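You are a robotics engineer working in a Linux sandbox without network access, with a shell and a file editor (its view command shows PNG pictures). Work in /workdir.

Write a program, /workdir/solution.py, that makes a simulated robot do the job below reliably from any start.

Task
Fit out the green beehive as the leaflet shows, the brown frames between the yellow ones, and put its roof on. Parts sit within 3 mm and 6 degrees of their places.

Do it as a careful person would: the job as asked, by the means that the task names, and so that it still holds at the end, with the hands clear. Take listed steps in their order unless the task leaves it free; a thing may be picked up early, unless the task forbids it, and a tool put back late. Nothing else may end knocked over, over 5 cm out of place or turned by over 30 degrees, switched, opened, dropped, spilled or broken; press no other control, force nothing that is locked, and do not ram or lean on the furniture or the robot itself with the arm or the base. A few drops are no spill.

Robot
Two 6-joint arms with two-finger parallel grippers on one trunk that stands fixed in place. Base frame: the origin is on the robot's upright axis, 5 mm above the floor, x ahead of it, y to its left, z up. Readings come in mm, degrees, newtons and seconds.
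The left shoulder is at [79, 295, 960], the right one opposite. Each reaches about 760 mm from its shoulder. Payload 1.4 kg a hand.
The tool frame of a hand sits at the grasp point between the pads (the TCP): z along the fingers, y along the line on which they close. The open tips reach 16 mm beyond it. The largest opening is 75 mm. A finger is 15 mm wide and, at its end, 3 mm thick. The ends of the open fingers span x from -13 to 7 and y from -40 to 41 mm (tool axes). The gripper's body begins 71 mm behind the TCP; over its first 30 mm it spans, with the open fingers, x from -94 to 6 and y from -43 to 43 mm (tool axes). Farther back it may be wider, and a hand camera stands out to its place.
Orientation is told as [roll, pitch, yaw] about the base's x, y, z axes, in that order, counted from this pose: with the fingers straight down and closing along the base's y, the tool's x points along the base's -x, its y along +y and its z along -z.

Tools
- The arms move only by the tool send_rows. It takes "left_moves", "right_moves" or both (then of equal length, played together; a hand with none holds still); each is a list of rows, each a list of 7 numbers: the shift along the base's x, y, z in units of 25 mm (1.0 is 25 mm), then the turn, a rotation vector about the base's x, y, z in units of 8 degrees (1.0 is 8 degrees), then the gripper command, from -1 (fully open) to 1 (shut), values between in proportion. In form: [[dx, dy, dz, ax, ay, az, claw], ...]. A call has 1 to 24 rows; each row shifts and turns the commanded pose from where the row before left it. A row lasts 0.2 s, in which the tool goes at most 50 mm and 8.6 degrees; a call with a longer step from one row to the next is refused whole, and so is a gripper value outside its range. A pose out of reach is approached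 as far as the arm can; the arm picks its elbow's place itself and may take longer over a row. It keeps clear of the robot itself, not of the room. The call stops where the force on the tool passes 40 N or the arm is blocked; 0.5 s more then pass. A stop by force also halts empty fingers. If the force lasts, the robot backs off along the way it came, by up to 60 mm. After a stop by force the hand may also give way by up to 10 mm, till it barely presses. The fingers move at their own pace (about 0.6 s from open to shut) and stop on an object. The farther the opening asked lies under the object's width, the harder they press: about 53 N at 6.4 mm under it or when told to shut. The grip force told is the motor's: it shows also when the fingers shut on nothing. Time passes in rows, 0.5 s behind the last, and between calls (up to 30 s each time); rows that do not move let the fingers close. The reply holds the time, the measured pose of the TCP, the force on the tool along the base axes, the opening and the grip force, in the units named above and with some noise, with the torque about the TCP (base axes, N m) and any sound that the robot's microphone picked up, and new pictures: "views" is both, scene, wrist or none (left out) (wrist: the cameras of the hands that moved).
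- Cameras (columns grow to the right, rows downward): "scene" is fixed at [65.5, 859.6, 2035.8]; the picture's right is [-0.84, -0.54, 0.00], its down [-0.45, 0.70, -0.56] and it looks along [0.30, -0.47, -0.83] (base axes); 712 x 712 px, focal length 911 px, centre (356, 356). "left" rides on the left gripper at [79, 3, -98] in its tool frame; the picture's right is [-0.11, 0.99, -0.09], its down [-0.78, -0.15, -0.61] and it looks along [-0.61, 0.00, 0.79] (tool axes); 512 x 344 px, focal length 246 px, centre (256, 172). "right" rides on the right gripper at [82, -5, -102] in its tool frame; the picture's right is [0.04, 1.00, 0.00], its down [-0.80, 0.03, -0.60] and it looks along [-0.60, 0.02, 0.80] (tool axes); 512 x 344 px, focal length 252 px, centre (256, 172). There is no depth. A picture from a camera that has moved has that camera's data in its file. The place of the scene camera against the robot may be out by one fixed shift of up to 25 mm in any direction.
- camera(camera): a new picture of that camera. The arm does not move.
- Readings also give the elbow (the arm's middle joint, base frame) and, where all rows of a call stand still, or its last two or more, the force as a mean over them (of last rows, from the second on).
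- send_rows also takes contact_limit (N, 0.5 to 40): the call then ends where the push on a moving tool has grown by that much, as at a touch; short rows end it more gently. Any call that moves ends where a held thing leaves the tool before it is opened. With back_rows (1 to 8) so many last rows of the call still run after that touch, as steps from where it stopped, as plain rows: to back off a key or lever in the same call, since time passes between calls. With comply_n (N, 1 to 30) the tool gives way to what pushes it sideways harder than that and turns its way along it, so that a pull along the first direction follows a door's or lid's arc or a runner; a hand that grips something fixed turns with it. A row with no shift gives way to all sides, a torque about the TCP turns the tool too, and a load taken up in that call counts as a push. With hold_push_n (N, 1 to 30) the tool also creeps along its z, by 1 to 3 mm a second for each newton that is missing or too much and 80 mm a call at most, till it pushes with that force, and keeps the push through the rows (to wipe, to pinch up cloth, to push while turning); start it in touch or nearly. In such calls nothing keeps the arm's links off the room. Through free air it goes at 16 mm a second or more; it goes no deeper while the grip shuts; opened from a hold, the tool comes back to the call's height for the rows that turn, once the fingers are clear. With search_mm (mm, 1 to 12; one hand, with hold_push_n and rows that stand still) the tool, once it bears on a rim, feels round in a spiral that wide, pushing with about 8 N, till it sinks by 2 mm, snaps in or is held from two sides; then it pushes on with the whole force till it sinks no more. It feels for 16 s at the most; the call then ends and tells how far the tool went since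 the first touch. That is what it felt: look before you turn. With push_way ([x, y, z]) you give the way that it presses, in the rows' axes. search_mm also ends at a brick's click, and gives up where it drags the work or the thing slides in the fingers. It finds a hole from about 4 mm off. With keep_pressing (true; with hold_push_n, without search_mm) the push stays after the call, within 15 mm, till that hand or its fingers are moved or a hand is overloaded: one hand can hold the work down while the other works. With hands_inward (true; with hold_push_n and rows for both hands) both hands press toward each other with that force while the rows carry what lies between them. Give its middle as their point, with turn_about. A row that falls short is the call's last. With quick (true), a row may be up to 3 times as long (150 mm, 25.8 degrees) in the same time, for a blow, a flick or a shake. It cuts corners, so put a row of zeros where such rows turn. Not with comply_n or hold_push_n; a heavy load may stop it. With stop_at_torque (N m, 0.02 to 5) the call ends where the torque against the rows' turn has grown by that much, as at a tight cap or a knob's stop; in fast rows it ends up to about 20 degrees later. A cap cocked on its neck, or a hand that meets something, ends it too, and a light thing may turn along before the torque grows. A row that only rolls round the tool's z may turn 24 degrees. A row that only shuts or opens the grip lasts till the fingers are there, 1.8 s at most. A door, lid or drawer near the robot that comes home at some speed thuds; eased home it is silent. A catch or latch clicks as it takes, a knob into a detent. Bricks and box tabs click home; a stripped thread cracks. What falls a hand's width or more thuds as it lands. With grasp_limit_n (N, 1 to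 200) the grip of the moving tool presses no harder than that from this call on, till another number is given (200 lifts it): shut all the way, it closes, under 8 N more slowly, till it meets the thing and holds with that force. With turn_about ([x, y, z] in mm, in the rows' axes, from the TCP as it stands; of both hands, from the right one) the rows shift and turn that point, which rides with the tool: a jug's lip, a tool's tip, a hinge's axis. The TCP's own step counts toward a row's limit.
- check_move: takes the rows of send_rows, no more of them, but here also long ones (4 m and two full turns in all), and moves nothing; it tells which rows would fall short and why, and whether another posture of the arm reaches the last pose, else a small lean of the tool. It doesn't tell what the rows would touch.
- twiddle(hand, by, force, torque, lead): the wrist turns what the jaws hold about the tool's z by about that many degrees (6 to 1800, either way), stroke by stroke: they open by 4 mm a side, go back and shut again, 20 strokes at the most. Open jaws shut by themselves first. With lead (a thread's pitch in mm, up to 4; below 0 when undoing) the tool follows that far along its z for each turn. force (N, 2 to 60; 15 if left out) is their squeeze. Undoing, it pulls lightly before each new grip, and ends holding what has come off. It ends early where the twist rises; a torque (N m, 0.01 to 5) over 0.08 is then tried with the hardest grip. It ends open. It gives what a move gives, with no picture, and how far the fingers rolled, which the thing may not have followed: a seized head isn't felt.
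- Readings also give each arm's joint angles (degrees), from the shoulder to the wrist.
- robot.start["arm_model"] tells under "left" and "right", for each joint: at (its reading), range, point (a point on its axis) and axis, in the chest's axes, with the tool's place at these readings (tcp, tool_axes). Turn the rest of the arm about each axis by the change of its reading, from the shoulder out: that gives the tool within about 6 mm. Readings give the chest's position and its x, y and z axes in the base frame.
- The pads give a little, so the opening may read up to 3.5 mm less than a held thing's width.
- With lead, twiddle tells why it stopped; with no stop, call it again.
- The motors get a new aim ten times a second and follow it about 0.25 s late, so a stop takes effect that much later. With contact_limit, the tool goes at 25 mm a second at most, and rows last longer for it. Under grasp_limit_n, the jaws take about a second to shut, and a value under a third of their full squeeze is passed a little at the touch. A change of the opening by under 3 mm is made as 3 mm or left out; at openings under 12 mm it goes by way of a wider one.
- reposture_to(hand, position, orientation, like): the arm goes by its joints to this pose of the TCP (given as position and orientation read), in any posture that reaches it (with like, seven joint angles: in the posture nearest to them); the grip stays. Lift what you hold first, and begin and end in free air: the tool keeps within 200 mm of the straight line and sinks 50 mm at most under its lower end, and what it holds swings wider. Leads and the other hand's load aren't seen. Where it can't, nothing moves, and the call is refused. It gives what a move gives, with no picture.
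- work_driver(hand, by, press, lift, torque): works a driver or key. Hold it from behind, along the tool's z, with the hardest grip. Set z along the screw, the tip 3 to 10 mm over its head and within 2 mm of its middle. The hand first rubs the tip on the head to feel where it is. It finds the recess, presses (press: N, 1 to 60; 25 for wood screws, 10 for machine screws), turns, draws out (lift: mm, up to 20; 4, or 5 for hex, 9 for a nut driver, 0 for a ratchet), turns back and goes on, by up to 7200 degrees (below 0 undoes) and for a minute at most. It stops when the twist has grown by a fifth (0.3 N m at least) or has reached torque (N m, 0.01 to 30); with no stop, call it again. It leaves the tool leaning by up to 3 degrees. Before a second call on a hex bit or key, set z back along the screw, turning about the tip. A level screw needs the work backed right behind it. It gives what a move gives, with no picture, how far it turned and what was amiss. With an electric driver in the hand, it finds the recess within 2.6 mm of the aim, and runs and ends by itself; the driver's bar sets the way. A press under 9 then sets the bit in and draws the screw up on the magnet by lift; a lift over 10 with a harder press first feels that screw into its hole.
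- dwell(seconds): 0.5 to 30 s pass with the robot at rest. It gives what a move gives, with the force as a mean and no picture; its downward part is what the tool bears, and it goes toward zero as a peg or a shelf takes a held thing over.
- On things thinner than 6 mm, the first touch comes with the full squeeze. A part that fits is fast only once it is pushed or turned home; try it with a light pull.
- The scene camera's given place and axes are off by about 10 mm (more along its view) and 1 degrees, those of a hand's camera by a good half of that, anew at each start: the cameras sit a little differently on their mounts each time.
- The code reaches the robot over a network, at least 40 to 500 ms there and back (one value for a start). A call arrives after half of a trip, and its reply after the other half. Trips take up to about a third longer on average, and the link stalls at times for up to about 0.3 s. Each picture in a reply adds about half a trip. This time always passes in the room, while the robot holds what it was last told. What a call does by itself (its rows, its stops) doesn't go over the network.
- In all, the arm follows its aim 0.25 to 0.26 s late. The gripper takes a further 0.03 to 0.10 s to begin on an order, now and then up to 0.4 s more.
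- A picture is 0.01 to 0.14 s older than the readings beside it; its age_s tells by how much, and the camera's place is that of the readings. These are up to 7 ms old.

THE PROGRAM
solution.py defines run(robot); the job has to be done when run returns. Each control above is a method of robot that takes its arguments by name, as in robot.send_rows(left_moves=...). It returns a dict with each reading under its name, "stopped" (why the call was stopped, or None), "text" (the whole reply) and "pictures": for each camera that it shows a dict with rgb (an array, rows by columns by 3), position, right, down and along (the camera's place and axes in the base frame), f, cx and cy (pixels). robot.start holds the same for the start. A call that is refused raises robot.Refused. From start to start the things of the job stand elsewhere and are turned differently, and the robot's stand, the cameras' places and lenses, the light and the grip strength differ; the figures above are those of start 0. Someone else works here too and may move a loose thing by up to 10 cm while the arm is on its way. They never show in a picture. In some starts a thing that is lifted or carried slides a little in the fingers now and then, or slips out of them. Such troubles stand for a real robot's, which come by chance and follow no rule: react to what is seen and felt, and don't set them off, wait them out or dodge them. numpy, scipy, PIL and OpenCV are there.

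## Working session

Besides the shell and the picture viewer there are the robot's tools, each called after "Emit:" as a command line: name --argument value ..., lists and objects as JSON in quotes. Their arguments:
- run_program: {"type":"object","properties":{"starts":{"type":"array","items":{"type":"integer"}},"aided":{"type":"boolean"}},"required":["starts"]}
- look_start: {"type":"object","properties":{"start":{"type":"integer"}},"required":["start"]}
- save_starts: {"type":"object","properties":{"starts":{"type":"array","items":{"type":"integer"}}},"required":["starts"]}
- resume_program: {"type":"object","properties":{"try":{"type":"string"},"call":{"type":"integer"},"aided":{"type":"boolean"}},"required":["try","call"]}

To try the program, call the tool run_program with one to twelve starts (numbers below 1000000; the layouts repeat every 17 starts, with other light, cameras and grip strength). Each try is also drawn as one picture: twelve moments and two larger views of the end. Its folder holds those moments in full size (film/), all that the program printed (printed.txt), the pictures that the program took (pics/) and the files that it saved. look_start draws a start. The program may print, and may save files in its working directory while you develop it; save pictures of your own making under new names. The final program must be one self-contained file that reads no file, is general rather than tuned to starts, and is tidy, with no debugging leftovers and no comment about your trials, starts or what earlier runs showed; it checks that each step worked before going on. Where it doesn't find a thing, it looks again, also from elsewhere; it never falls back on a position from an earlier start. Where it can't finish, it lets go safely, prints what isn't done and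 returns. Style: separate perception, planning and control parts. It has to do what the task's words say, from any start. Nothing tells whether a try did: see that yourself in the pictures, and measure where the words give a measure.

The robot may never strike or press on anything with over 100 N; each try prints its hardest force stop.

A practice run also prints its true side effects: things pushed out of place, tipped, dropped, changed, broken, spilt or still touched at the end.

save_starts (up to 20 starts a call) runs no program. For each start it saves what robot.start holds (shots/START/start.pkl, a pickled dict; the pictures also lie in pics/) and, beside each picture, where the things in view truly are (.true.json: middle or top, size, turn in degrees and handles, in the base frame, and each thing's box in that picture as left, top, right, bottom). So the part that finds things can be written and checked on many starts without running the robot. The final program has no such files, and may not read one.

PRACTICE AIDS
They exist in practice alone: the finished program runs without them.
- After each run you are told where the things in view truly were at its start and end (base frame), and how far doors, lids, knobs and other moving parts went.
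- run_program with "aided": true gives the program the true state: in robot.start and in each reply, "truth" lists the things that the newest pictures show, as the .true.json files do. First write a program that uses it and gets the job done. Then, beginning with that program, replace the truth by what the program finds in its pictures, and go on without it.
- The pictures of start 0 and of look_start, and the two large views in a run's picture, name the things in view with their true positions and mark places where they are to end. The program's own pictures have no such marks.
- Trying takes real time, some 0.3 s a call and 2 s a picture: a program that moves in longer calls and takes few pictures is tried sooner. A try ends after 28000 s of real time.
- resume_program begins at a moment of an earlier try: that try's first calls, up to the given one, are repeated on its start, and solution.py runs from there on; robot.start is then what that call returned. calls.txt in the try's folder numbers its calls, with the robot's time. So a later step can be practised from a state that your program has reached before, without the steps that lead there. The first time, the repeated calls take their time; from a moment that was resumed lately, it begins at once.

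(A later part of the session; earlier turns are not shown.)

```bash
cd /workdir && cat src/d_vision.py
```

```text
# ======================================================================================================
# Perception: pictures and the edges in them
# ======================================================================================================

# A surface is a material on a face that is turned up (even index) or is not (odd index).
SURFACE_MEAN = np.array([look[side] for look in MATERIALS.values() for side in (0, 1)], np.float32)
SURFACE_SPREAD = np.repeat(np.array([look[2] for look in MATERIALS.values()], np.float32), 2, 0)
TABLE_SURFACE, ROBOT_SURFACE = 0, 2 * MATERIAL_INDEX['robot']
LOOK_AXES = np.array([[1 / 3, 1, 0], [1 / 3, -1, 1], [1 / 3, 0, -1]], np.float32)


def look_of(colours):
    return np.log(np.clip(colours, 0, 1) + np.float32(0.08)) @ LOOK_AXES


class Picture:
    """A picture from a camera that sits at `mount` on `carrier`, an arm or a fixed frame."""

    def __init__(self, shot, carrier, mount, postures=None):
        self.colours = cv2.GaussianBlur(np.asarray(shot['rgb'], np.float32) / 255, (0, 0), 0.6)
        self.focal, self.centre = shot['f'], np.array([shot['cx'], shot['cy']]) - 0.5
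        self.size = np.array(self.colours.shape[1::-1])
        self.carrier, self.mount, self.postures = carrier, mount, postures
        self.hidden = np.zeros(self.colours.shape[:2], np.uint8)
        self.surface_mean = SURFACE_MEAN.copy()

    @property
    def pose(self):
        return self.carrier.pose @ self.mount

    def pixels(self, points):
        """Where points that are given in the camera's frame show."""
        return points[..., :2] / np.maximum(points[..., 2:], 1) * self.focal + self.centre

    def rays(self, pixels):
        return unit(np.c_[(pixels - self.centre) / self.focal, np.ones(len(pixels))])

    def shows(self, points):
        pixels = self.pixels(points)
        inside = (points[:, 2] > 30) & (pixels > 4).all(1) & (pixels < self.size - 5).all(1)
        columns, rows = pixels[inside].astype(int).T
        inside[inside] = self.hidden[rows, columns] == 0
        return inside

    def sees(self, points, camera, scene):
        """Which points of the world nothing hides from the camera."""
        visible = self.shows(carry(inverse(camera), points))
        ways = points[visible] - camera[:3, 3]
        visible[visible] = cast_rays(camera[:3, 3], unit(ways), scene)[0] > length(ways) - 3
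        return visible

    def looks_at(self, points, camera):
        columns, rows = np.round(self.pixels(carry(inverse(camera), points))).astype(int).T
        return look_of(self.colours[rows, columns])

    def sample(self, pixels, manner=cv2.INTER_LINEAR):
        return cv2.remap(self.colours, pixels.astype(np.float32), None, manner, borderMode=cv2.BORDER_REPLICATE)

    def likeness(self, looks, surface):
        apart = (((looks - self.surface_mean[surface]) / SURFACE_SPREAD[surface]) ** 2).sum(-1)
        # Whatever lies beyond the table counts as table, so any colour is a little like it.
        return 1 / np.square(np.square(1 + apart / 8)) + np.float32(0.06) * (surface == TABLE_SURFACE)

    def rather(self, looks, surface, rival):
        """From 0 to 1: how much the looks are those of `surface` and not of `rival`."""
        own = self.likeness(looks, surface)
        return own / (own + 0.3 * self.likeness(looks, rival) + 0.04)

    def hide_block(self, corners, rim):
        corners = corners[corners[:, 2] > 10]
        if len(corners) > 2:
            hull = cv2.convexHull(np.round(self.pixels(corners)).astype(np.int32))
            cv2.fillConvexPoly(self.hidden, hull, 1)
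            cv2.polylines(self.hidden, [hull], True, 1, 2 * rim)

    def hide_robot(self, world):
        view = inverse(self.pose)
        for arm in world.arms.values():
            own = arm is self.carrier
            for block in gripper_blocks(arm.posture.gap):
                self.hide_block(carry(view @ arm.pose, block), 3 if own else 5)
            middles, radii = arm.balls(arm.posture.joints, arm.posture.gap)
            for middle, radius in zip(carry(view, middles), radii):
                if middle[2] > 1.2 * radius and radius > (35 if own else 8):
                    self.hide_block(middle + 1.1 * radius * unit(grid(*[(-1, 0, 1)] * 3)), 1)
        self.hide_block(carry(view @ world.base.pose, grid(*np.linspace(*TRUNK, 9).T)), 1)

    def learn_table_colour(self):
        points = carry(inverse(self.pose), grid(range(280, 760, 12), range(-450, 500, 12), [0]))
        points = points[self.shows(points)]
        if len(points) > 150:
            looks = look_of(self.sample(self.pixels(points)[None]))[0]
            usual = self.likeness(looks, TABLE_SURFACE) - 0.059
            for _ in range(6):
                weights = (self.likeness(looks, TABLE_SURFACE) - 0.059) ** 2 * usual ** 0.2 * np.exp(looks[:, 0])
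                self.surface_mean[TABLE_SURFACE, 1:] = weights @ looks[:, 1:] / weights.sum()


def cast_rays(eye, rays, scene):
    """How far each ray goes among the (thing, pose) pairs of `scene`, and the surface that it meets."""
    depths = np.where(rays[:, 2] < 0, (eye[2] + 2) / np.maximum(-rays[:, 2], 1e-3), 1e6)
    normals, materials = np.tile(Z, (len(rays), 1)), np.zeros(len(rays), int)
    for thing, pose in scene:
        rotation, scale = pose[:3, :3], thing.scale
        to_middle, radius = pose[:3, 3] + rotation @ thing.shape.middle * scale - eye, thing.shape.radius * scale
        along = rays @ to_middle
        near = np.flatnonzero((to_middle @ to_middle - along ** 2 < radius ** 2)
                              & (along > -radius) & (along - radius < depths))
        if len(near):
            depth, material, normal = thing.shape.cast((eye - pose[:3, 3]) @ rotation / scale,
                                                       rays[near] @ rotation)
            first = depth * scale < depths[near]
            near = near[first]
            depths[near], materials[near], normals[near] = depth[first] * scale, material[first], \
                normal[first] @ rotation.T
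    return depths, 2 * materials + (normals[:, 2] < 0.6), normals


class Outline:
    """The edge points that a thing at `pose` would show, about `spacing` pixels apart.

    Each has its place on the thing, its pixel, the direction across the edge, the surfaces `width`
    pixels to either side, and a weight that is small where another edge runs close by.
    """

    def __init__(self, picture, camera, thing, pose, scene, width=2.2, spacing=4.0):
        self.picture, self.thing = picture, thing
        view, eye = inverse(camera) @ pose, camera[:3, 3]
        points, ways = thing.shape.edges(inverse(view)[:3, 3] / thing.scale)
        seen = carry(view, points * thing.scale)
        pixels = picture.pixels(seen)
        along = picture.pixels(seen + ways @ view[:3, :3].T) - pixels
        thinned = (np.arange(len(points)) * 0.618) % 1 < length(along) * Shape.SPACING / spacing
        keep = np.flatnonzero(thinned & picture.shows(seen))
        keep = keep[cast_rays(eye, unit(seen[keep]) @ camera[:3, :3].T, scene)[0] > length(seen[keep]) - 0.6]
        across = unit(along[keep]) @ [[0, 1], [-1, 0]]
        probes = np.vstack([pixels[keep] + across * step for step in (-width, -0.4, 0.4, width)])
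        depths, surfaces, normals = cast_rays(eye, picture.rays(probes) @ camera[:3, :3].T, scene)
        depths, surfaces, normals = depths.reshape(4, -1), surfaces.reshape(4, -1), normals.reshape(4, -1, 3)
        new_material = np.diff(surfaces // 2, axis=0) != 0
        new_face = new_material | (length(np.diff(normals, axis=0)) > 0.5)
        weights = np.where(~new_face[0] & ~new_face[2], 1, 0.25 * (new_material[1] & (new_material.sum(0) == 1)))
        real = (new_face[1] | (np.abs(depths[1] - depths[2]) > 25)) & (weights > 0)
        self.points, self.pixels, self.across = points[keep][real], pixels[keep][real], across[real]
        self.sides, self.weights = surfaces[[0, 3]][:, real], weights[real] * np.where(new_material[1], 1, 0.5)[real]


def side_evidence(picture, sides, before, after):
    """From 0 to 1: whether these colours are those expected before and after an edge."""
    return (picture.rather(look_of(before), sides[0], sides[1]) + 0.04) \
        * (picture.rather(look_of(after), sides[1], sides[0]) + 0.04)


def rough_scores(outline, pixels, width):
    """For many placings (rows of `pixels`) of an outline: the summed evidence of edges within `width`."""
    before, after = (outline.picture.sample(pixels + side * width * outline.across) for side in BOTH_WAYS)
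    contrast = (length(before - after) / (0.25 + np.maximum(before, after).max(-1))) ** 2
    return (side_evidence(outline.picture, outline.sides, before, after) * contrast / (contrast + 0.01)) \
        @ outline.weights


class Matches:
    """The few best edges that the picture has across each point of an outline, up to `reach` pixels off."""

    def __init__(self, outline, reach):
        self.outline = outline
        step = 0.5 if reach < 8 else 1.0
        rim = round(2.5 / step)
        offsets = np.arange(-int(reach / step) - rim, int(reach / step) + rim + 1) * step
        line = outline.pixels[:, None] + outline.across[:, None] * offsets[:, None]
        along = outline.across[:, None, ::-1] * (1, -1)
        colours = sum(outline.picture.sample(line + along * aside, cv2.INTER_CUBIC) for aside in (-1.2, 0, 1.2)) / 3
        slope = length(np.gradient(colours, step, axis=1))
        before, here, after = (slope[:, rim + i:len(offsets) - rim + i] for i in (-1, 0, 1))
        contrast = (here / (0.25 + colours[:, rim:-rim].max(2))) ** 2
        evidence = side_evidence(outline.picture, outline.sides[..., None], colours[:, :-2 * rim],
                                 colours[:, 2 * rim:])
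        evidence *= contrast / (contrast + 0.002) * (here >= before) * (here > after)
        peaks = offsets[rim:-rim] + step * np.clip((before - after) / np.minimum(before + after - 2 * here, -1e-9),
                                                   -1, 1) / 2
        best = np.argsort(-evidence, 1)[:, :4]
        self.offsets, self.evidence = np.take_along_axis(peaks, best, 1), np.take_along_axis(evidence, best, 1)

    def pull(self, pixels, blur):
        """For the points now at `pixels`: how far off the edges lie, and how much each counts."""
        misses = self.offsets - ((pixels - self.outline.pixels) * self.outline.across).sum(1)[:, None]
        odds = self.evidence * np.exp(-0.5 * (misses / blur) ** 2)
        total = odds.sum(1)
        return (odds * misses).sum(1) / (total + 1e-12), total / (total + 0.1) * self.outline.weights

    def slopes(self, seen):
        """How far across its edge each point moves in the picture for a mm in the camera's frame."""
        across = self.outline.across
        return np.c_[across, -(across * seen[:, :2]).sum(1) / seen[:, 2]] * self.outline.picture.focal / seen[:, 2:]


def find_camera_mount(shots, told):
    """Where a hand's camera sits in the tool frame, from pictures of its open fingers."""
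    picture = Picture({**shots[0], 'rgb': np.mean([shot['rgb'] for shot in shots], 0)}, None, told)
    z, back, front, thickness = FINGER[:-1].T
    rim = np.vstack([np.c_[front, FULL_GAP / 2 + thickness, z][::-1], np.c_[back, 0 * z + FULL_GAP / 2, z][:5]])
    half = np.vstack([np.linspace(a, b, 9)[1:-1] for a, b in zip(rim, rim[1:])])
    ways = np.repeat(unit(np.diff(rim, axis=0)), 7, 0)
    points, ways = np.vstack([half, half * (1, -1, 1)]), np.vstack([ways, ways * (-1, 1, -1)])

    def outline_from(mount):
        pixels, ahead = (picture.pixels(carry(inverse(mount), spots)) for spots in (points, points + ways))
        return SimpleNamespace(picture=picture, pixels=pixels, across=unit(ahead - pixels) @ [[0, 1], [-1, 0]],
                               sides=np.tile([[ROBOT_SURFACE], [TABLE_SURFACE]], len(points)),
                               weights=np.ones(len(points)))

    mounts = placed(grid(np.arange(-22, 23, 2), np.arange(-14, 15, 2), np.arange(-22, 23, 2))) @ told
    mount = mounts[rough_scores(outline_from(told), picture.pixels(carry(inverse(mounts), points)), 4).argmax()]
    stiffness = np.diag([6.0 ** -2] * 3 + [(0.3 * DEG) ** -2] * 3)
    for reach in (7, 3):
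        matches = Matches(outline_from(mount), reach)
        for blur in np.geomspace(0.5 * reach, 0.8, 6):
            seen = carry(inverse(mount), points)
            misses, weights = matches.pull(picture.pixels(seen), blur)
            slopes = -np.c_[matches.slopes(seen), np.cross(seen, matches.slopes(seen))]
            weighted = slopes.T * weights * 0.3 / blur ** 2
            mount = mount @ moved(np.linalg.solve(weighted @ slopes + stiffness,
                                                  weighted @ misses - stiffness @ twist_of(inverse(told) @ mount)))
    return mount


# ======================================================================================================
# Perception: following the things, and finding them
# ======================================================================================================

@dataclass
class Support:
    """How many edge points of a thing were expected in a picture, and how many were found."""
    expected: float = 0.0
    found: float = 0.0

    def __add__(self, other):
        return Support(self.expected + other.expected, self.found + other.found)

    @property
    def share(self):
        return self.found / (self.expected + 2)

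    @property
    def merit(self):
        return self.found - 0.6 * self.expected


def total(supports):
    return sum(supports, Support())


class Tracker:
    """Corrects the belief by the edges that a picture shows."""

    def __init__(self, world):
        self.world, self.belief = world, world.belief
        self.random = np.random.default_rng(0)

    def outlines(self, picture, things, **manner):
        camera, poses = picture.pose, {thing: thing.pose for thing in self.world.known()}
        outlines = [Outline(picture, camera, thing, poses[thing], poses.items(), **manner) for thing in things]
        return [outline for outline in outlines if outline.weights.sum() > 4]

    def absorb(self, picture, things=None):
        """Returns each thing's Support. A picture that fits badly as a whole leaves the belief as it was."""
        with self.world.at(picture.postures):
            outlines = self.outlines(picture, things or self.world.known())
            links = {outline.thing: self._link(picture, outline.thing) for outline in outlines}
            doubts = {outline.thing: self._doubt(outline, links[outline.thing]) for outline in outlines}
            before, supports, things = self.belief.mean.copy(), {}, list(links)
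            if not things:
                return supports
            if max(doubts.values()) > 4:
                self._align_roughly(picture, {thing: links[thing] for thing in things if doubts[thing] > 3},
                                    max(doubts.values()))
            for reach in (7, 3):
                matches = [Matches(outline, reach) for outline in self.outlines(picture, things)]
                for blur in np.geomspace(0.45 * reach, 0.8, 5):
                    gain = self._step(picture, matches, links, blur, before, supports)
                things = [thing for thing in things if supports.get(thing, Support()).share > 0.25]
            if total(supports.values()).share > 0.3:
                self.belief.cov = (gain + gain.T) / 2
            else:
                self.belief.mean = before
            return supports

    def _link(self, picture, thing):
        """How the thing's pose against the camera, about its middle, and its size go with the unknowns."""
        motion = adjoint(inverse(thing.middle_pose)) @ (thing.jacobian() - picture.carrier.jacobian())
        return np.vstack([motion, self.belief.columns(thing.scale_slot, [[1]])])

    def _doubt(self, outline, link):
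        """By about how many pixels the outline may be off."""
        thing, picture = outline.thing, outline.picture
        variances = np.diag(link @ self.belief.cov @ link.T)
        spread = np.sqrt(variances[:3].sum() + variances[3:].sum() * thing.shape.radius ** 2 / 2)
        return spread * picture.focal / max(length(thing.middle - picture.pose[:3, 3]), thing.shape.radius)

    def _align_roughly(self, picture, links, doubt):
        """Moves the mean to the best of many draws from the belief, drawn ever closer round the best."""
        values, vectors = np.linalg.eigh(self.belief.cov)
        root, view = vectors * np.sqrt(np.maximum(values, 0)), inverse(picture.pose)
        spread, best = 1.2, np.zeros((1, len(root)))
        outlines = self.outlines(picture, list(links), width=4, spacing=9)
        while spread * doubt > 1.5:
            draws = np.vstack([best, np.resize(best, (400, len(root)))
                               + spread * self.random.normal(size=(400, len(root))) @ root.T])
            scores = np.zeros(len(draws))
            for outline in outlines:
                thing, changes = outline.thing, draws @ links[outline.thing].T
                points = outline.points * (thing.scale + changes[:, 6:, None]) - thing.shape.middle * thing.scale
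                pixels = picture.pixels(carry(view @ thing.middle_pose @ moved(changes[:, :6]), points))
                scores += rough_scores(outline, pixels, np.clip(0.4 * spread * doubt, 2.5, 8))
            spread, best = 0.6 * spread, draws[np.argsort(-scores)[:8]]
        self.belief.mean = self.belief.mean + best[0]

    def _step(self, picture, all_matches, links, blur, before, supports):
        """One Gauss-Newton step of the Kalman update; returns the covariance that would follow."""
        belief, view = self.belief, inverse(picture.pose)
        information, push = np.zeros_like(belief.cov), np.zeros_like(before)
        for matches in all_matches:
            outline, thing = matches.outline, matches.outline.thing
            to_camera, arms = view @ thing.middle_pose, (outline.points - thing.shape.middle) * thing.scale
            seen = carry(to_camera, arms)
            misses, weights = matches.pull(picture.pixels(seen), blur)
            supports[thing] = Support(outline.weights.sum(), weights.sum())
            slopes = matches.slopes(seen) @ to_camera[:3, :3]
            slopes = np.c_[slopes, np.cross(arms, slopes), (slopes * outline.points).sum(1)]
            weighted = slopes.T * weights / blur ** 2
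            # The edge points of one thing err together by this much, however many they are.
            common = (0.15 + 0.2 * length(to_camera[:3, 3]) / picture.focal) \
                / np.r_[1, 1, 1, [thing.shape.radius] * 3, thing.shape.radius / 2]
            weighted = links[thing].T @ np.linalg.solve(np.eye(7) + weighted @ slopes * common ** 2, weighted)
            information += weighted @ slopes @ links[thing]
            push += weighted @ misses
        gain = np.linalg.solve(np.eye(len(before)) + belief.cov @ information, belief.cov)
        belief.mean = before + gain @ (push + information @ (belief.mean - before))
        return gain


WORK_AREA = np.array([[200.0, -620], [860, 680]])
UPRIGHT = np.eye(4)[None]


class Finder:
    """Looks in some pictures for a thing, with all that rests in it, where the belief does not have it."""

    CELL = 5.0

    def __init__(self, tracker, thing, pictures):
        self.world, self.tracker, self.thing = tracker.world, tracker, thing
        start = self.world.save()
        thing.put(np.eye(4), np.zeros(6))
        self.group = {member: member.pose for member in self.world.family(thing)}
        self.world.restore(start)
        self.scene = [(other, other.pose) for other in self.world.known() if other not in self.group]
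        self.cameras = {}
        for picture in pictures:
            with self.world.at(picture.postures):
                self.cameras[picture] = picture.pose
        self.world.restore(start)

    def find(self, area=WORK_AREA, rests=UPRIGHT, beacon=None, spots=None):
        """Puts the thing where the pictures show it and returns True, or changes nothing.

        `rests` are the ways in which it may lie on the table. It is sought at `spots`, or else where the
        colour of `beacon` shows, which is the thing itself or the one in its middle.
        """
        fits = []
        for guess, views in self._guesses(area, rests, beacon or self.thing, spots):
            about = placed(carry(guess, self.thing.shape.core[None] * self.thing.scale)[0])
            fits += [self._fit(pose, views) for pose in (guess, about @ turned(2, np.pi) @ inverse(about) @ guess)]
            if max(support.share for support, _ in fits) > 0.72:
                break
        fits = [fit for fit in fits if fit[0].share > 0.6 and fit[0].found > 15]
        if fits:
            self.world.restore(max(fits, key=lambda fit: fit[0].merit)[1])
        return bool(fits)

    def _fit(self, guess, views):
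        """The support that a guess finds, and the belief that would follow from it."""
        world, thing, start = self.world, self.thing, self.world.save()
        for _ in range(2):
            world.restore(start)
            thing.put(guess, np.array([1, 1, 0, 0, 0, 0]) * (2 + thing.shape.radius / 20) + (0, 0, 0, 0, 0, 6))
            support = total(total(self.tracker.absorb(picture, list(self.group)).values()) for picture in views)
            guess, fitted = thing.pose, world.save()
            if not 0.45 < support.share < 0.72:
                break
        world.restore(start)
        return support, fitted

    def _guesses(self, area, rests, beacon, spots):
        """Likely poses, the better ones sooner, each with the pictures that show it well."""
        ranked = [spots or self._spots(beacon, rest @ self.group[beacon], area) for rest in rests]
        for first in range(0, 12, 3):
            guesses = [self._best_pose(spot, rest) for rest, spots in zip(rests, ranked)
                       for spot in spots[first:first + 3]]
            for score, pose, views in sorted(guesses, key=lambda guess: -guess[0])[:3]:
                if score > 0.1:
                    yield pose, views

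    def _spots(self, thing, pose, area):
        """Places where the colour of the thing's first solid shows at that solid's height."""
        shape, surface = thing.shape, 2 * thing.shape.material[0]
        corners = carry(pose, grid(*zip(shape.low[0], shape.high[0])) * thing.scale)
        xs, ys = (np.arange(low, high, self.CELL) for low, high in area.T)
        points = grid(xs, ys, [corners[:, 2].max()])
        votes, counts = np.zeros(len(points)), np.full(len(points), 0.5)
        for picture, camera in self.cameras.items():
            index = np.flatnonzero(picture.shows(carry(inverse(camera), points)))
            ways = points[index] - camera[:3, 3]
            depths, behind, _ = cast_rays(camera[:3, 3], unit(ways), self.scene)
            looks, open_to_view = picture.looks_at(points[index], camera), depths > length(ways) - 3
            own = np.maximum(picture.likeness(looks, surface), 0.5 * picture.likeness(looks, surface + 1))
            votes[index] += open_to_view * own / (own + 2 * picture.likeness(looks, behind) + 0.1)
            counts[index] += open_to_view
        size = np.sqrt(np.ptp(corners[:, :2], axis=0).prod())
        inner, outer = (np.divide(*(cv2.GaussianBlur(sums.reshape(len(xs), -1), (0, 0), blur / self.CELL).ravel()
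                                    for sums in (votes, counts))) for blur in (size / 3, size))
        heat, spots = inner - outer, []
        while len(spots) < 12 and heat.max() > 0.02:
            spots.append(points[heat.argmax()])
            heat[length(points - spots[-1]) < 0.5 * size + 15] = 0
        return spots

    def _best_views(self, spot):
        """Four pictures that show the spot large, and from different sides."""
        pictures, cameras = list(self.cameras), np.array(list(self.cameras.values()))
        round_it = spot + grid((-1, 0, 1), (-1, 0, 1), [0]) * self.thing.shape.radius / 2
        ways = cameras[:, :3, 3] - spot
        worth = np.array([picture.sees(round_it, camera, self.scene).mean() ** 2 * picture.focal
                          for picture, camera in self.cameras.items()]) / length(ways) * (0.5 + unit(ways)[:, 2])
        views = []
        while len(views) < 4 and worth.max() > 0:
            views.append(pictures[worth.argmax()])
            worth *= np.minimum(length(unit(ways) - unit(ways)[worth.argmax()]) / 0.7, 1)
        return views

    def _best_pose(self, spot, rest):
        """Tries all headings and a grid of shifts round the spot."""
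        shape, views = self.thing.shape, self._best_views(spot)
        step = 2 + shape.radius / 18
        shifts = grid(range(-5, 6), range(-5, 6), [0]) * step
        rest = placed(carry(rest, shape.core[None] * self.thing.scale)[0] * (-1, -1, 0)) @ rest
        symmetric = (shape.kind == POST).all() and abs(rest[2, 2]) > 0.9
        best = 0, None, views
        for heading in np.arange(0, 1 if symmetric else 360, 15) * DEG:
            pose = placed(spot * (1, 1, 0)) @ turned(2, heading) @ rest
            members = [(member, pose @ place) for member, place in self.group.items()]
            found, expected = np.zeros(len(shifts)), 6
            for picture in views[:3]:
                camera = self.cameras[picture]
                width = np.clip(0.8 * step * picture.focal / length(spot - camera[:3, 3]), 2.5, 7)
                for member, place in members:
                    outline = Outline(picture, camera, member, place, members + self.scene, width, 2 * width)
                    if len(outline.points):
                        seen = carry(inverse(camera), carry(place, outline.points * member.scale) + shifts[:, None])
                        found += rough_scores(outline, picture.pixels(seen), width)
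                        expected += outline.weights.sum()
            if found.max() / expected > best[0]:
                best = found.max() / expected, placed(shifts[found.argmax()]) @ pose, views
        return best


class Inventory:
    """Finds the whole kit as it is laid out before the job."""

    ORDER = ('hive', 'crown board', 'feeder', 'rack', 'roof', 'holder', 'entrance slide', 'vent slide',
             'landing board', 'feed bung', 'cell plug', 'float')

    def __init__(self, tracker):
        self.world, self.tracker = tracker.world, tracker
        self.first_doubt = self.world.belief.cov.copy()

    def missing(self):
        return [name for name in self.ORDER if not self.world[name].known]

    def complete(self, pictures):
        searches = {'rack': self._find_rack, 'entrance slide': self._find_slide, 'vent slide': self._find_slide}
        for name in self.missing():
            found = searches.get(name, Finder.find)(Finder(self.tracker, self.world[name], pictures))
            if found and name in ('hive', 'rack'):
                self._refit(pictures)
        self._refit(pictures)

    def _refit(self, pictures):
        """Searching reads the same pictures many times, so the belief is built anew from one reading."""
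        self.world.belief.cov = self.first_doubt.copy()
        for thing in self.world.known():
            thing.loosen((2, 2, 0.7, 1, 1, 2) if thing.parent else (5, 5, 0, 0, 0, 2))
        for picture in pictures:
            self.tracker.absorb(picture)

    def _find_rack(self, finder):
        rack, frames, excluder = finder.thing, self.world.named('any frame'), self.world['excluder']
        rack.put(np.eye(4), np.zeros(6))
        for part, place in zip(frames + [excluder], [(-76, 0, 20), (-38, 0, 20), (38, 0, 20), (76, 0, 20), (0, 0, 9)]):
            part.put(placed(np.multiply(place, part.scale)), (1, 1.5, 0.5, 0.2, 0.5, 0.7), rack)
        rack.anchor = None
        if not Finder(self.tracker, rack, finder.cameras).find(beacon=excluder):
            return False
        frames.sort(key=lambda frame: self._yellowness(frame, finder.cameras))
        for frame, name in zip(frames, ['brood frame'] * 2 + ['honey frame'] * 2):
            frame.name = name
        return True

    def _yellowness(self, frame, cameras):
        points = carry(frame.pose, grid((-3, 3), range(-50, 51, 10), [106]) * frame.scale)
        scene, votes = [(thing, thing.pose) for thing in self.world.known()], [0]
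        yellow, brown = 2 * MATERIAL_INDEX['yellow'], 2 * MATERIAL_INDEX['brown']
        for picture, camera in cameras.items():
            looks = picture.looks_at(points[picture.sees(points, camera, scene)], camera)
            votes += list(picture.rather(looks, yellow, brown) - picture.rather(looks, brown, yellow))
        return np.mean(votes)

    def _find_slide(self, finder):
        """A slide stands at one end of the holder, in its slot or beside it; or anywhere on the table."""
        slide, holder = finder.thing, self.world['holder']
        if holder.known:
            ends = carry(holder.pose, grid((-30, 30), [0], [45]))
            if finder.find(rests=placed([6 * holder.scale * Z]), spots=list(ends)):
                slide.put(slide.pose, (1, 1, 0.7, 1, 1, 2), holder)
                return True
        return finder.find()
```

```bash
cd /workdir && cat src/e_planning.py src/g_control.py
```

```text
# ======================================================================================================
# Planning: room to move
# ======================================================================================================

LINK_BALL_COUNT = sum(len(balls) for balls in LINK_BALLS.values())
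UPPER_ARM_COUNT = len(LINK_BALLS[1])
OUTWARD = np.array([[np.cos(angle), np.sin(angle), -0.45] for angle in np.arange(-40, 61, 20) * DEG])


class Room:
    """Tells how near an arm, with what it holds, comes to anything else.

    `poses` overrides where things are (None: nowhere). `load` is the held thing and its pose in the tool.
    """

    FAR = 40.0

    def __init__(self, world, arm, gap, load=None, poses=None, mind_other_arm=True):
        self.arm, self.gap = arm, gap
        poses = {**{thing: thing.pose for thing in world.known()}, **(poses or {})}
        self.things = [(thing, inverse(pose)) for thing, pose in poses.items()
                       if pose is not None and not (load and thing is load[0])]
        self.load = carry(load[1], load[0].shape.skin * load[0].scale) if load else None
        self.trunk = carry(world.base.pose, TRUNK)
        self.shoulder = carry(arm.foot.pose, np.outer((-60, -25, 5), Z))
        other = world.other(arm)
        self.other = other.balls(other.posture.joints, other.posture.gap) if mind_other_arm else None
        # What stands behind the kit is unknown, so a leaning fence keeps the arm over the kit.
        corners = [carry(thing.pose, grid(*thing.shape.bounds.T)) for thing in world.known()] or [[(750, 0, 0)]]
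        self.fence = (np.vstack(corners + [[(450, 600, 0), (450, -600, 0)]])[:, :2] @ OUTWARD[:, :2].T).max(0) + 70

    def from_things(self, points, radii):
        gaps = np.minimum(points[..., 2], (self.fence - points @ OUTWARD.T).min(-1))
        gaps = np.minimum(gaps, outside(np.abs(points - self.trunk.mean(0)) - np.ptp(self.trunk, axis=0) / 2))
        gaps = np.minimum(gaps, self.FAR + radii)
        for thing, back in self.things:
            shape, local = thing.shape, carry(back, points) / thing.scale
            near = (np.abs(local - shape.middle) - (shape.bounds[1] - shape.middle)).max(-1) * thing.scale < gaps
            gaps[near] = np.minimum(gaps[near], shape.distance(local[near]) * thing.scale)
        return gaps - radii

    def clearance(self, joints):
        """The least distance for each row of joint angles; bulky parts count as a little bigger."""
        middles, radii = self.arm.balls(joints, self.gap)
        bulky = radii > 13
        gaps = self.from_things(middles[:, UPPER_ARM_COUNT:], (radii + 4 * bulky)[UPPER_ARM_COUNT:]).min(1)
        hand = bulky & (np.arange(len(radii)) >= LINK_BALL_COUNT) | (np.arange(len(radii)) == LINK_BALL_COUNT)
        spots, sizes = middles[:, hand], radii[hand]
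        if self.load is not None:
            load = carry(self.arm.frames(joints)[:, 6], self.load)
            gaps = np.minimum(gaps, self.from_things(load, 0).min(1))
            spots, sizes = np.concatenate([spots, load[:, ::4]], 1), np.r_[sizes, np.zeros(len(self.load[::4]))]
        own = np.concatenate([middles[:, :UPPER_ARM_COUNT], np.tile(self.shoulder, (len(joints), 1, 1))], 1)
        gaps = np.minimum(gaps, ball_gaps(spots, sizes, own, np.full(own.shape[1], 50)))
        if self.other is not None:
            spots = np.concatenate([spots, middles[:, :LINK_BALL_COUNT]], 1)
            gaps = np.minimum(gaps, ball_gaps(spots, np.r_[sizes, radii[:LINK_BALL_COUNT]], *self.other))
        return gaps


def ball_gaps(middles, radii, other_middles, other_radii):
    squares = (middles ** 2).sum(-1)[..., None] + (other_middles ** 2).sum(-1)[..., None, :] \
        - 2 * middles @ other_middles.swapaxes(-1, -2)
    return (np.sqrt(np.abs(squares)) - radii[:, None] - other_radii).min((-1, -2))


def find_path(room, start, goal, random, margin=24.0):
    """Corners of a way through joint space that keeps the margin, except close to its ends; or None."""
    levers = np.array([550, 550, 400, 260, 200, 140])
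    at_ends = np.minimum(room.clearance(np.array([start, goal])), margin) - 2

    def free_part(first, last):
        steps = np.linspace(first, last, int(length((last - first) * levers) / 20) + 2)
        needed = (at_ends + 0.12 * length((steps[:, None] - [start, goal]) * levers)).min(1)
        return steps[np.logical_and.accumulate(room.clearance(steps) >= np.minimum(needed, margin))]

    def joins(first, last):
        steps = free_part(first, last)
        return len(steps) > 0 and np.allclose(steps[-1], last)

    def nearest(tree, joints):
        return min(tree, key=lambda branch: length((branch[-1] - joints) * levers))

    def shortened(corners):
        last = next((i for i in range(len(corners) - 1, 1, -1) if joins(corners[0], corners[i])), 1)
        return corners if len(corners) == 1 else [corners[0]] + shortened(corners[last:])

    if joins(start, goal):
        return [start, goal]
    trees = [[start]], [[goal]]
    for attempt in range(300):
        spread = min(0.06 + 0.008 * attempt, 0.6)
        target = start + (goal - start) * random.random() + spread * (random.normal(size=6) - (0, 0.7, 0.7, 0, 0, 0))
        target = np.clip(target, JOINT_LOW + 4 * DEG, JOINT_HIGH - 4 * DEG)
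        side = attempt % 2
        branch = nearest(trees[side], target)
        steps = free_part(branch[-1], target)
        if len(steps) > 1:
            trees[side].append(branch + [steps[-1]])
            halves = [trees[side][-1], nearest(trees[1 - side], steps[-1])]
            if joins(steps[-1], halves[1][-1]):
                return shortened(halves[side] + halves[1 - side][::-1])
    return None


# ======================================================================================================
# Planning: the leaflet's steps
# ======================================================================================================

@dataclass
class Pinch:
    """A place at which the pads can hold a part, the line on which they close, and the width there."""
    point: tuple
    across: np.ndarray
    width: float
    cost: float = 0.0


def round_pinches(height, diameter, cost=0.0):
    return [Pinch((0, 0, height), turned(2, angle)[:3, 0], diameter, cost) for angle in np.arange(0, 180, 15) * DEG]


def bar_pinches(top, width):
    return [Pinch((0, y, top - 7), X, width, abs(y) / 30) for y in (0, -22, 22, -48, 48)]


SLIDE_PINCHES = [Pinch((0, -14, 52), X, 13.4), Pinch((0, 0, 51), X, 40, 1), Pinch((0, 0, 12), X, 40, 1),
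                 Pinch((0, 0, 9), Y, 4.1, 0.5), Pinch((0, -10, 53), Y, 23.9, 0.5)]
PINCHES = {
    'landing board': [Pinch((0, -21, 17.5), X, 29.2), Pinch((0, -21.2, 16), Y, 9.6, 1)],
    'entrance slide': SLIDE_PINCHES,
    'vent slide': SLIDE_PINCHES,
    'feeder': [Pinch((22.2 * side, y, 72), X, 2, abs(y) / 30) for side in BOTH_WAYS for y in (-15, 0, 15)],
    'float': round_pinches(65, 11.8),
    'excluder': bar_pinches(117, 12.3),
    'brood frame': bar_pinches(106, 18),
    'honey frame': bar_pinches(106, 18),
    'crown board': [Pinch((0, 0, 19.5), X, 43.5), Pinch((0, 0, 19.5), Y, 15.3)],
    'feed bung': round_pinches(20, 39.3),
    'cell plug': round_pinches(20, 30.5),
    'roof': [Pinch((x, 0, 52.5), Y, 16, abs(x) / 10) for x in (0, -15, 15)],
}


@dataclass
class Seat:
    """Where a part belongs on its host, and the straight way in."""
    part: str
    host: str
    place: tuple
    gates: tuple  # at these distances before its place, the part enters a narrow opening
    turns: int = 1  # it fits at so many headings
    way_out: tuple = (0, 0, 1)

    def poses(self, world):
        host = world[self.host]
        return host.pose @ placed(np.multiply(self.place, host.scale)) \
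            @ turned(2, np.arange(self.turns) * 2 * np.pi / self.turns)

    def exit(self, world):
        """From its place to where the part is clear of its host."""
        host = world[self.host]
        return host.pose[:3, :3] @ self.way_out * (self.gates[0] * host.scale + 16)


SEATS = [
    Seat('landing board', 'hive', (ENTRANCE_X, FRONT - 26, 8), (32.3,), way_out=(0, -1, 0)),
    Seat('entrance slide', 'hive', (ENTRANCE_X, FRONT - 2.7, 21), (38,)),
    Seat('vent slide', 'hive', (VENT_X, FRONT - 2.7, 21), (38,)),
    Seat('feeder', 'hive', (79.3, 0, 49), (93.5, 23.5, 6.7), 2),
    Seat('float', 'feeder', (0, 0, 3), (90, 80.7), 2),
    Seat('excluder', 'hive', (40.3, 0, 15.5), (127, 103.5, 23.5, 6.7), 2),
    Seat('brood frame', 'hive', (-21.9, 0, 26.8), (115.7, 23.5, 6.7), 2),
    Seat('brood frame', 'hive', (-56, 0, 26.8), (115.7, 23.5, 6.7), 2),
    Seat('honey frame', 'hive', (12.2, 0, 26.8), (115.7, 23.5, 6.7), 2),
    Seat('honey frame', 'hive', (-90, 0, 26.8), (115.7, 23.5, 6.7), 2),
    Seat('crown board', 'hive', (0, 0, 135), (7.5,)),
    Seat('feed bung', 'crown board', FEED_HOLE + (-1,), (8,), 24),
    Seat('cell plug', 'crown board', CELL_HOLE + (-1,), (8,), 24),
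    Seat('roof', 'hive', (0, 0, 130), (12.5,), 2),
]


# ======================================================================================================
# Planning: grasps
# ======================================================================================================

BACK_OFF = placed((-12, 0, -55))


@dataclass
class Grip:
    """A hand at a part: the tool's pose in the part's frame, and the width between the pads."""
    arm: ArmModel
    tool: np.ndarray
    width: float
    cost: float = 0.0


def all_grips(arm, part):
    grips = []
    for pinch in PINCHES[part.name]:
        for across in (pinch.across, -pinch.across):
            down = -Z if abs(across[2]) < 0.5 else Y
            upright = placed(np.multiply(pinch.point, part.scale), np.c_[np.cross(across, down), across, down])
            grips += [Grip(arm, tool, pinch.width * part.scale, pinch.cost)
                      for tool in upright @ turned(1, np.arange(-180, 180, 4) * DEG) @ placed(-PAD_MIDDLE)]
    return grips


def posture_cost(joints):
    room = joint_room(joints) / DEG
    return np.where(room > 3, np.maximum(0, 16 - room) ** 2 / 50, np.inf)


class Planner:
    def __init__(self, world):
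        self.world = world
        self.random = np.random.default_rng(0)

    def lift(self, part):
        """The way up that frees a part from what it rests in."""
        low = carry(part.pose, part.shape.skin * part.scale)[:, 2].min()
        around = part.parent.shape.bounds[1, 2] * part.parent.scale + part.parent.pose[2, 3] if part.parent else 0
        return Z * max(around - low + 16, 30)

    def rate(self, grips, part, pose, way_out):
        """The cost of coming to the part at `pose` with each grip and taking it along `way_out`."""
        arm, widths = grips[0].arm, np.array([grip.width for grip in grips])
        tools = pose @ np.array([grip.tool for grip in grips])
        shares = np.linspace(0, 1, 2 + int(length(way_out) / 45))
        loaded = arm.joints_for(placed(shares[:, None, None] * way_out) @ tools)
        empty = arm.joints_for(tools @ between(np.eye(4), BACK_OFF, 3)[:, None])
        costs = posture_cost(np.concatenate([loaded, empty])).max(0)
        for width in np.unique(widths[np.isfinite(costs)]):
            some = np.isfinite(costs) & (widths == width)
            gaps = [Room(self.world, arm, width + extra, poses={part: at}, mind_other_arm=False)
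                    .clearance(joints[:, some].reshape(-1, 6)).reshape(len(joints), -1)
                    for joints, extra, at in ((loaded, 0, None), (empty, 10, pose))]
            least = np.vstack(gaps).min(0)
            costs[some] += np.where(least > 0, np.maximum(0, 4 - least) / 2, np.inf) \
                + np.maximum(0, 15 - np.minimum(gaps[0][-1], gaps[1][-1])) / 8
        looking_down = -(tools @ arm.camera_mount)[:, 2, 2]
        return costs + 2 * (0.8 - np.minimum(looking_down, 0.8)) ** 2

    def rate_seat(self, grips, part, seat):
        """For each grip: the least cost of putting the part in its seat, and the pose that it ends in."""
        poses, way_out = seat.poses(self.world), seat.exit(self.world)
        costs = np.array([self.rate(grips, part, pose, way_out) for pose in poses])
        return costs.min(0), poses[costs.argmin(0)]

    def usable(self, grips, costs):
        return [replace(grip, cost=grip.cost + cost) for grip, cost in zip(grips, costs) if np.isfinite(cost)]

    def picks(self, arm, part):
        grips = all_grips(arm, part)
        return self.usable(grips, self.rate(grips, part, part.pose, self.lift(part)))

    def placing(self, grips, part, seat):
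        return self.usable(grips, self.rate_seat(grips, part, seat)[0]) if grips else []


# ======================================================================================================
# Control
# ======================================================================================================

ROW_UNITS = np.array([25.0] * 3 + [8 * DEG] * 3)
MOST_ROWS = 24
NO_FORCE = np.zeros(3)


class Setback(Exception):
    """Something did not go as planned, so the step has to be looked at anew."""


class Servo:
    """Learns where the soft, rubbing joints of an arm come to rest against their command."""

    STIFFNESS = np.array([80, 80, 80, 10, 10, 10]) * 1e3  # N mm for a radian
    SCATTER = np.array([0.12, 0.2, 0.2, 0.2, 0.18, 0.18]) * DEG

    def __init__(self):
        self.belief = Belief()
        self.lag = self.belief.add(np.full(6, 0.12 * DEG), np.array([0.27, 0.8, 0.65, 0.65, 0.45, 0.4]) * DEG)
        self.sag = self.belief.add(np.full(6, 0.15 * DEG), np.array([-0.05, 0.35, -0.25, 0.1, 0.05, 0]) * DEG)
        self.weight = self.belief.add([0])
        self.load_middle = np.zeros(3)

    def bear(self, weight, middle=(0, 0, 0)):
        self.belief.fade(self.weight, 0, (0.7 * weight) ** 2)
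        self.belief.mean[self.weight], self.load_middle = weight, np.asarray(middle, float)

    def _yielding(self, joints, force):
        """How far a force on the load turns each joint."""
        frames = link_frames(joints)
        spot = carry(frames[6], self.load_middle[None])[0]
        return joint_twists(frames) @ np.r_[force, np.cross(spot, force)] / self.STIFFNESS

    def _slopes(self, joints, ways):
        return np.c_[-np.diag(ways), np.eye(6), self._yielding(joints, -Z)]

    def aim(self, joints, ways, push=NO_FORCE):
        """The command that brings the joints, turning in these ways, to these angles with this push."""
        return joints - self._slopes(joints, ways) @ self.belief.mean + self._yielding(joints, push)

    def learn(self, before, joints, aim, ways):
        """Takes in where a move through free air has ended."""
        belief = self.belief
        belief.fade(self.sag, 1, np.eye(6) * min(length(joints - before), 1) * (0.06 * DEG) ** 2)
        went = (np.abs(joints - before) > DEG) & (ways != 0)
        slopes = self._slopes(joints, ways)[went]
        spread = slopes @ belief.cov @ slopes.T + np.diag(self.SCATTER[went] ** 2)
        misses = (joints - aim)[went] - slopes @ belief.mean
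        if misses @ np.linalg.solve(spread, misses) < 30:
            gain = np.linalg.solve(spread, slopes @ belief.cov).T
            belief.mean, belief.cov = belief.mean + gain @ misses, belief.cov - gain @ spread @ gain.T


def paced(corners):
    """One set of joint angles for each row along a way, slow near its corners."""
    rows = []
    for first, last in zip(corners, corners[1:]):
        tools = link_frames(np.linspace(first, last, 9))[:, 6]
        steps = twist_of(inverse(tools[:-1]) @ tools[1:])
        count = 8 * max(length(steps[:, :3]).max() / 28, length(steps[:, 3:]).max() / (5 * DEG))
        shares = np.linspace(0, 1, 3 + int(max(count, np.abs(last - first).max() / (6 * DEG))))[1:, None]
        rows += list(first + (last - first) * shares ** 2 * (3 - 2 * shares))
    return np.array(rows)


class Hand:
    """Moves one arm and its gripper, and keeps the world's postures up to date."""

    def __init__(self, robot, world, arm):
        self.robot, self.world, self.arm, self.name = robot, world, arm, arm.hand
        self.servo = Servo()
        self.command, self.claw = read_tool(robot.start, self.name), -1.0
        arm.take_posture(Posture(read_joints(robot.start, self.name), FULL_GAP))
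        arm.camera_mount = inverse(placed(SHOULDERS[self.name]) @ self.command) \
            @ read_camera(robot.start['pictures'][self.name])

    @property
    def joints(self):
        return self.arm.posture.joints

    @property
    def gap(self):
        return self.arm.posture.gap

    def _read(self, reply):
        for name, arm in self.world.arms.items():
            joints = read_joints(reply, name)
            play = np.clip(arm.posture.play - (joints[0] - arm.posture.joints[0]) / arm.PLAY, -1, 1)
            arm.take_posture(Posture(joints, reply[name + '_finger_gap'], play))

    def _rows(self, aims):
        poses = [self.command]
        for pose in link_frames(np.clip(aims, JOINT_LOW - 4 * DEG * (np.arange(6) == 2), JOINT_HIGH))[:, 6]:
            step = twist_of(inverse(poses[-1]) @ pose) / ROW_UNITS
            poses += list(between(poses[-1], pose, 2 + int(max(length(step[:3]) / 1.9, length(step[3:]))))[1:])
        poses = np.array(poses)
        turns = Rotation.from_matrix(poses[1:, :3, :3] @ poses[:-1, :3, :3].swapaxes(1, 2)).as_rotvec()
        steps = np.c_[np.diff(poses[:, :3, 3], axis=0), turns] / ROW_UNITS
        return np.c_[steps, np.full(len(steps), self.claw)], poses[1:]

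    def _send(self, aims):
        rows, poses = self._rows(np.vstack([aims, aims[-1]]))
        for some in np.array_split(np.arange(len(rows)), -(-len(rows) // MOST_ROWS)):
            reply = self.robot.send_rows(**{self.name + '_moves': rows[some].tolist()})
            self.command = moved(twist_of(poses[some[-1]]))
            self._read(reply)
            if reply['stopped'] or any('out of reach' in key for key in reply):
                self._start_afresh(reply)
                raise Setback(f"the {self.name} arm was stopped: {reply['stopped'] or 'out of reach'}")

    def _start_afresh(self, reply):
        """After a stop the robot's commanded pose is unknown, so it is set to where the tool is."""
        self.command = read_tool(reply, self.name)
        with suppress(self.robot.Refused):
            self._read(self.robot.reposture_to(hand=self.name, position=reply[self.name + '_position'],
                                               orientation=reply[self.name + '_orientation']))

    def follow(self, path, push=NO_FORCE):
        """Goes through rows of joint angles. Each joint is led ahead by what its friction takes."""
        if not np.isfinite(path).all():
            raise Setback(f'the {self.name} arm does not reach')
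        before = marks = self.joints
        aims, ways = [], np.zeros(6)
        for joints in path:
            going = np.abs(joints - marks) > 0.5 * Servo.SCATTER
            ways, marks = np.where(going, np.sign(joints - marks), ways), np.where(going, joints, marks)
            aims.append(self.servo.aim(joints, ways, push))
        self._send(np.array(aims))
        if not push.any():
            self.servo.learn(before, self.joints, aims[-1], ways)

    def glide(self, tool, push=NO_FORCE):
        """Goes straight to a tool pose."""
        step = twist_of(inverse(self.arm.pose) @ tool)
        shares = np.linspace(0, 1, 4 + int(max(length(step[:3]) / 9, length(step[3:]) / (3 * DEG))))[1:, None]
        self.follow(self.arm.joints_for(self.arm.pose @ moved(step * shares ** 2 * (3 - 2 * shares))), push)

    def relax(self):
        """Stops pressing on whatever the hand touches."""
        self.follow(self.joints[None])

    def set_gap(self, gap):
        self.claw = float(np.clip(1 - 2 * gap / FULL_GAP, -1, 1))
        self.follow(np.tile(self.joints, (3, 1)))

    def shot(self):
        return self.robot.camera(camera=self.name)['pictures'][self.name]
```

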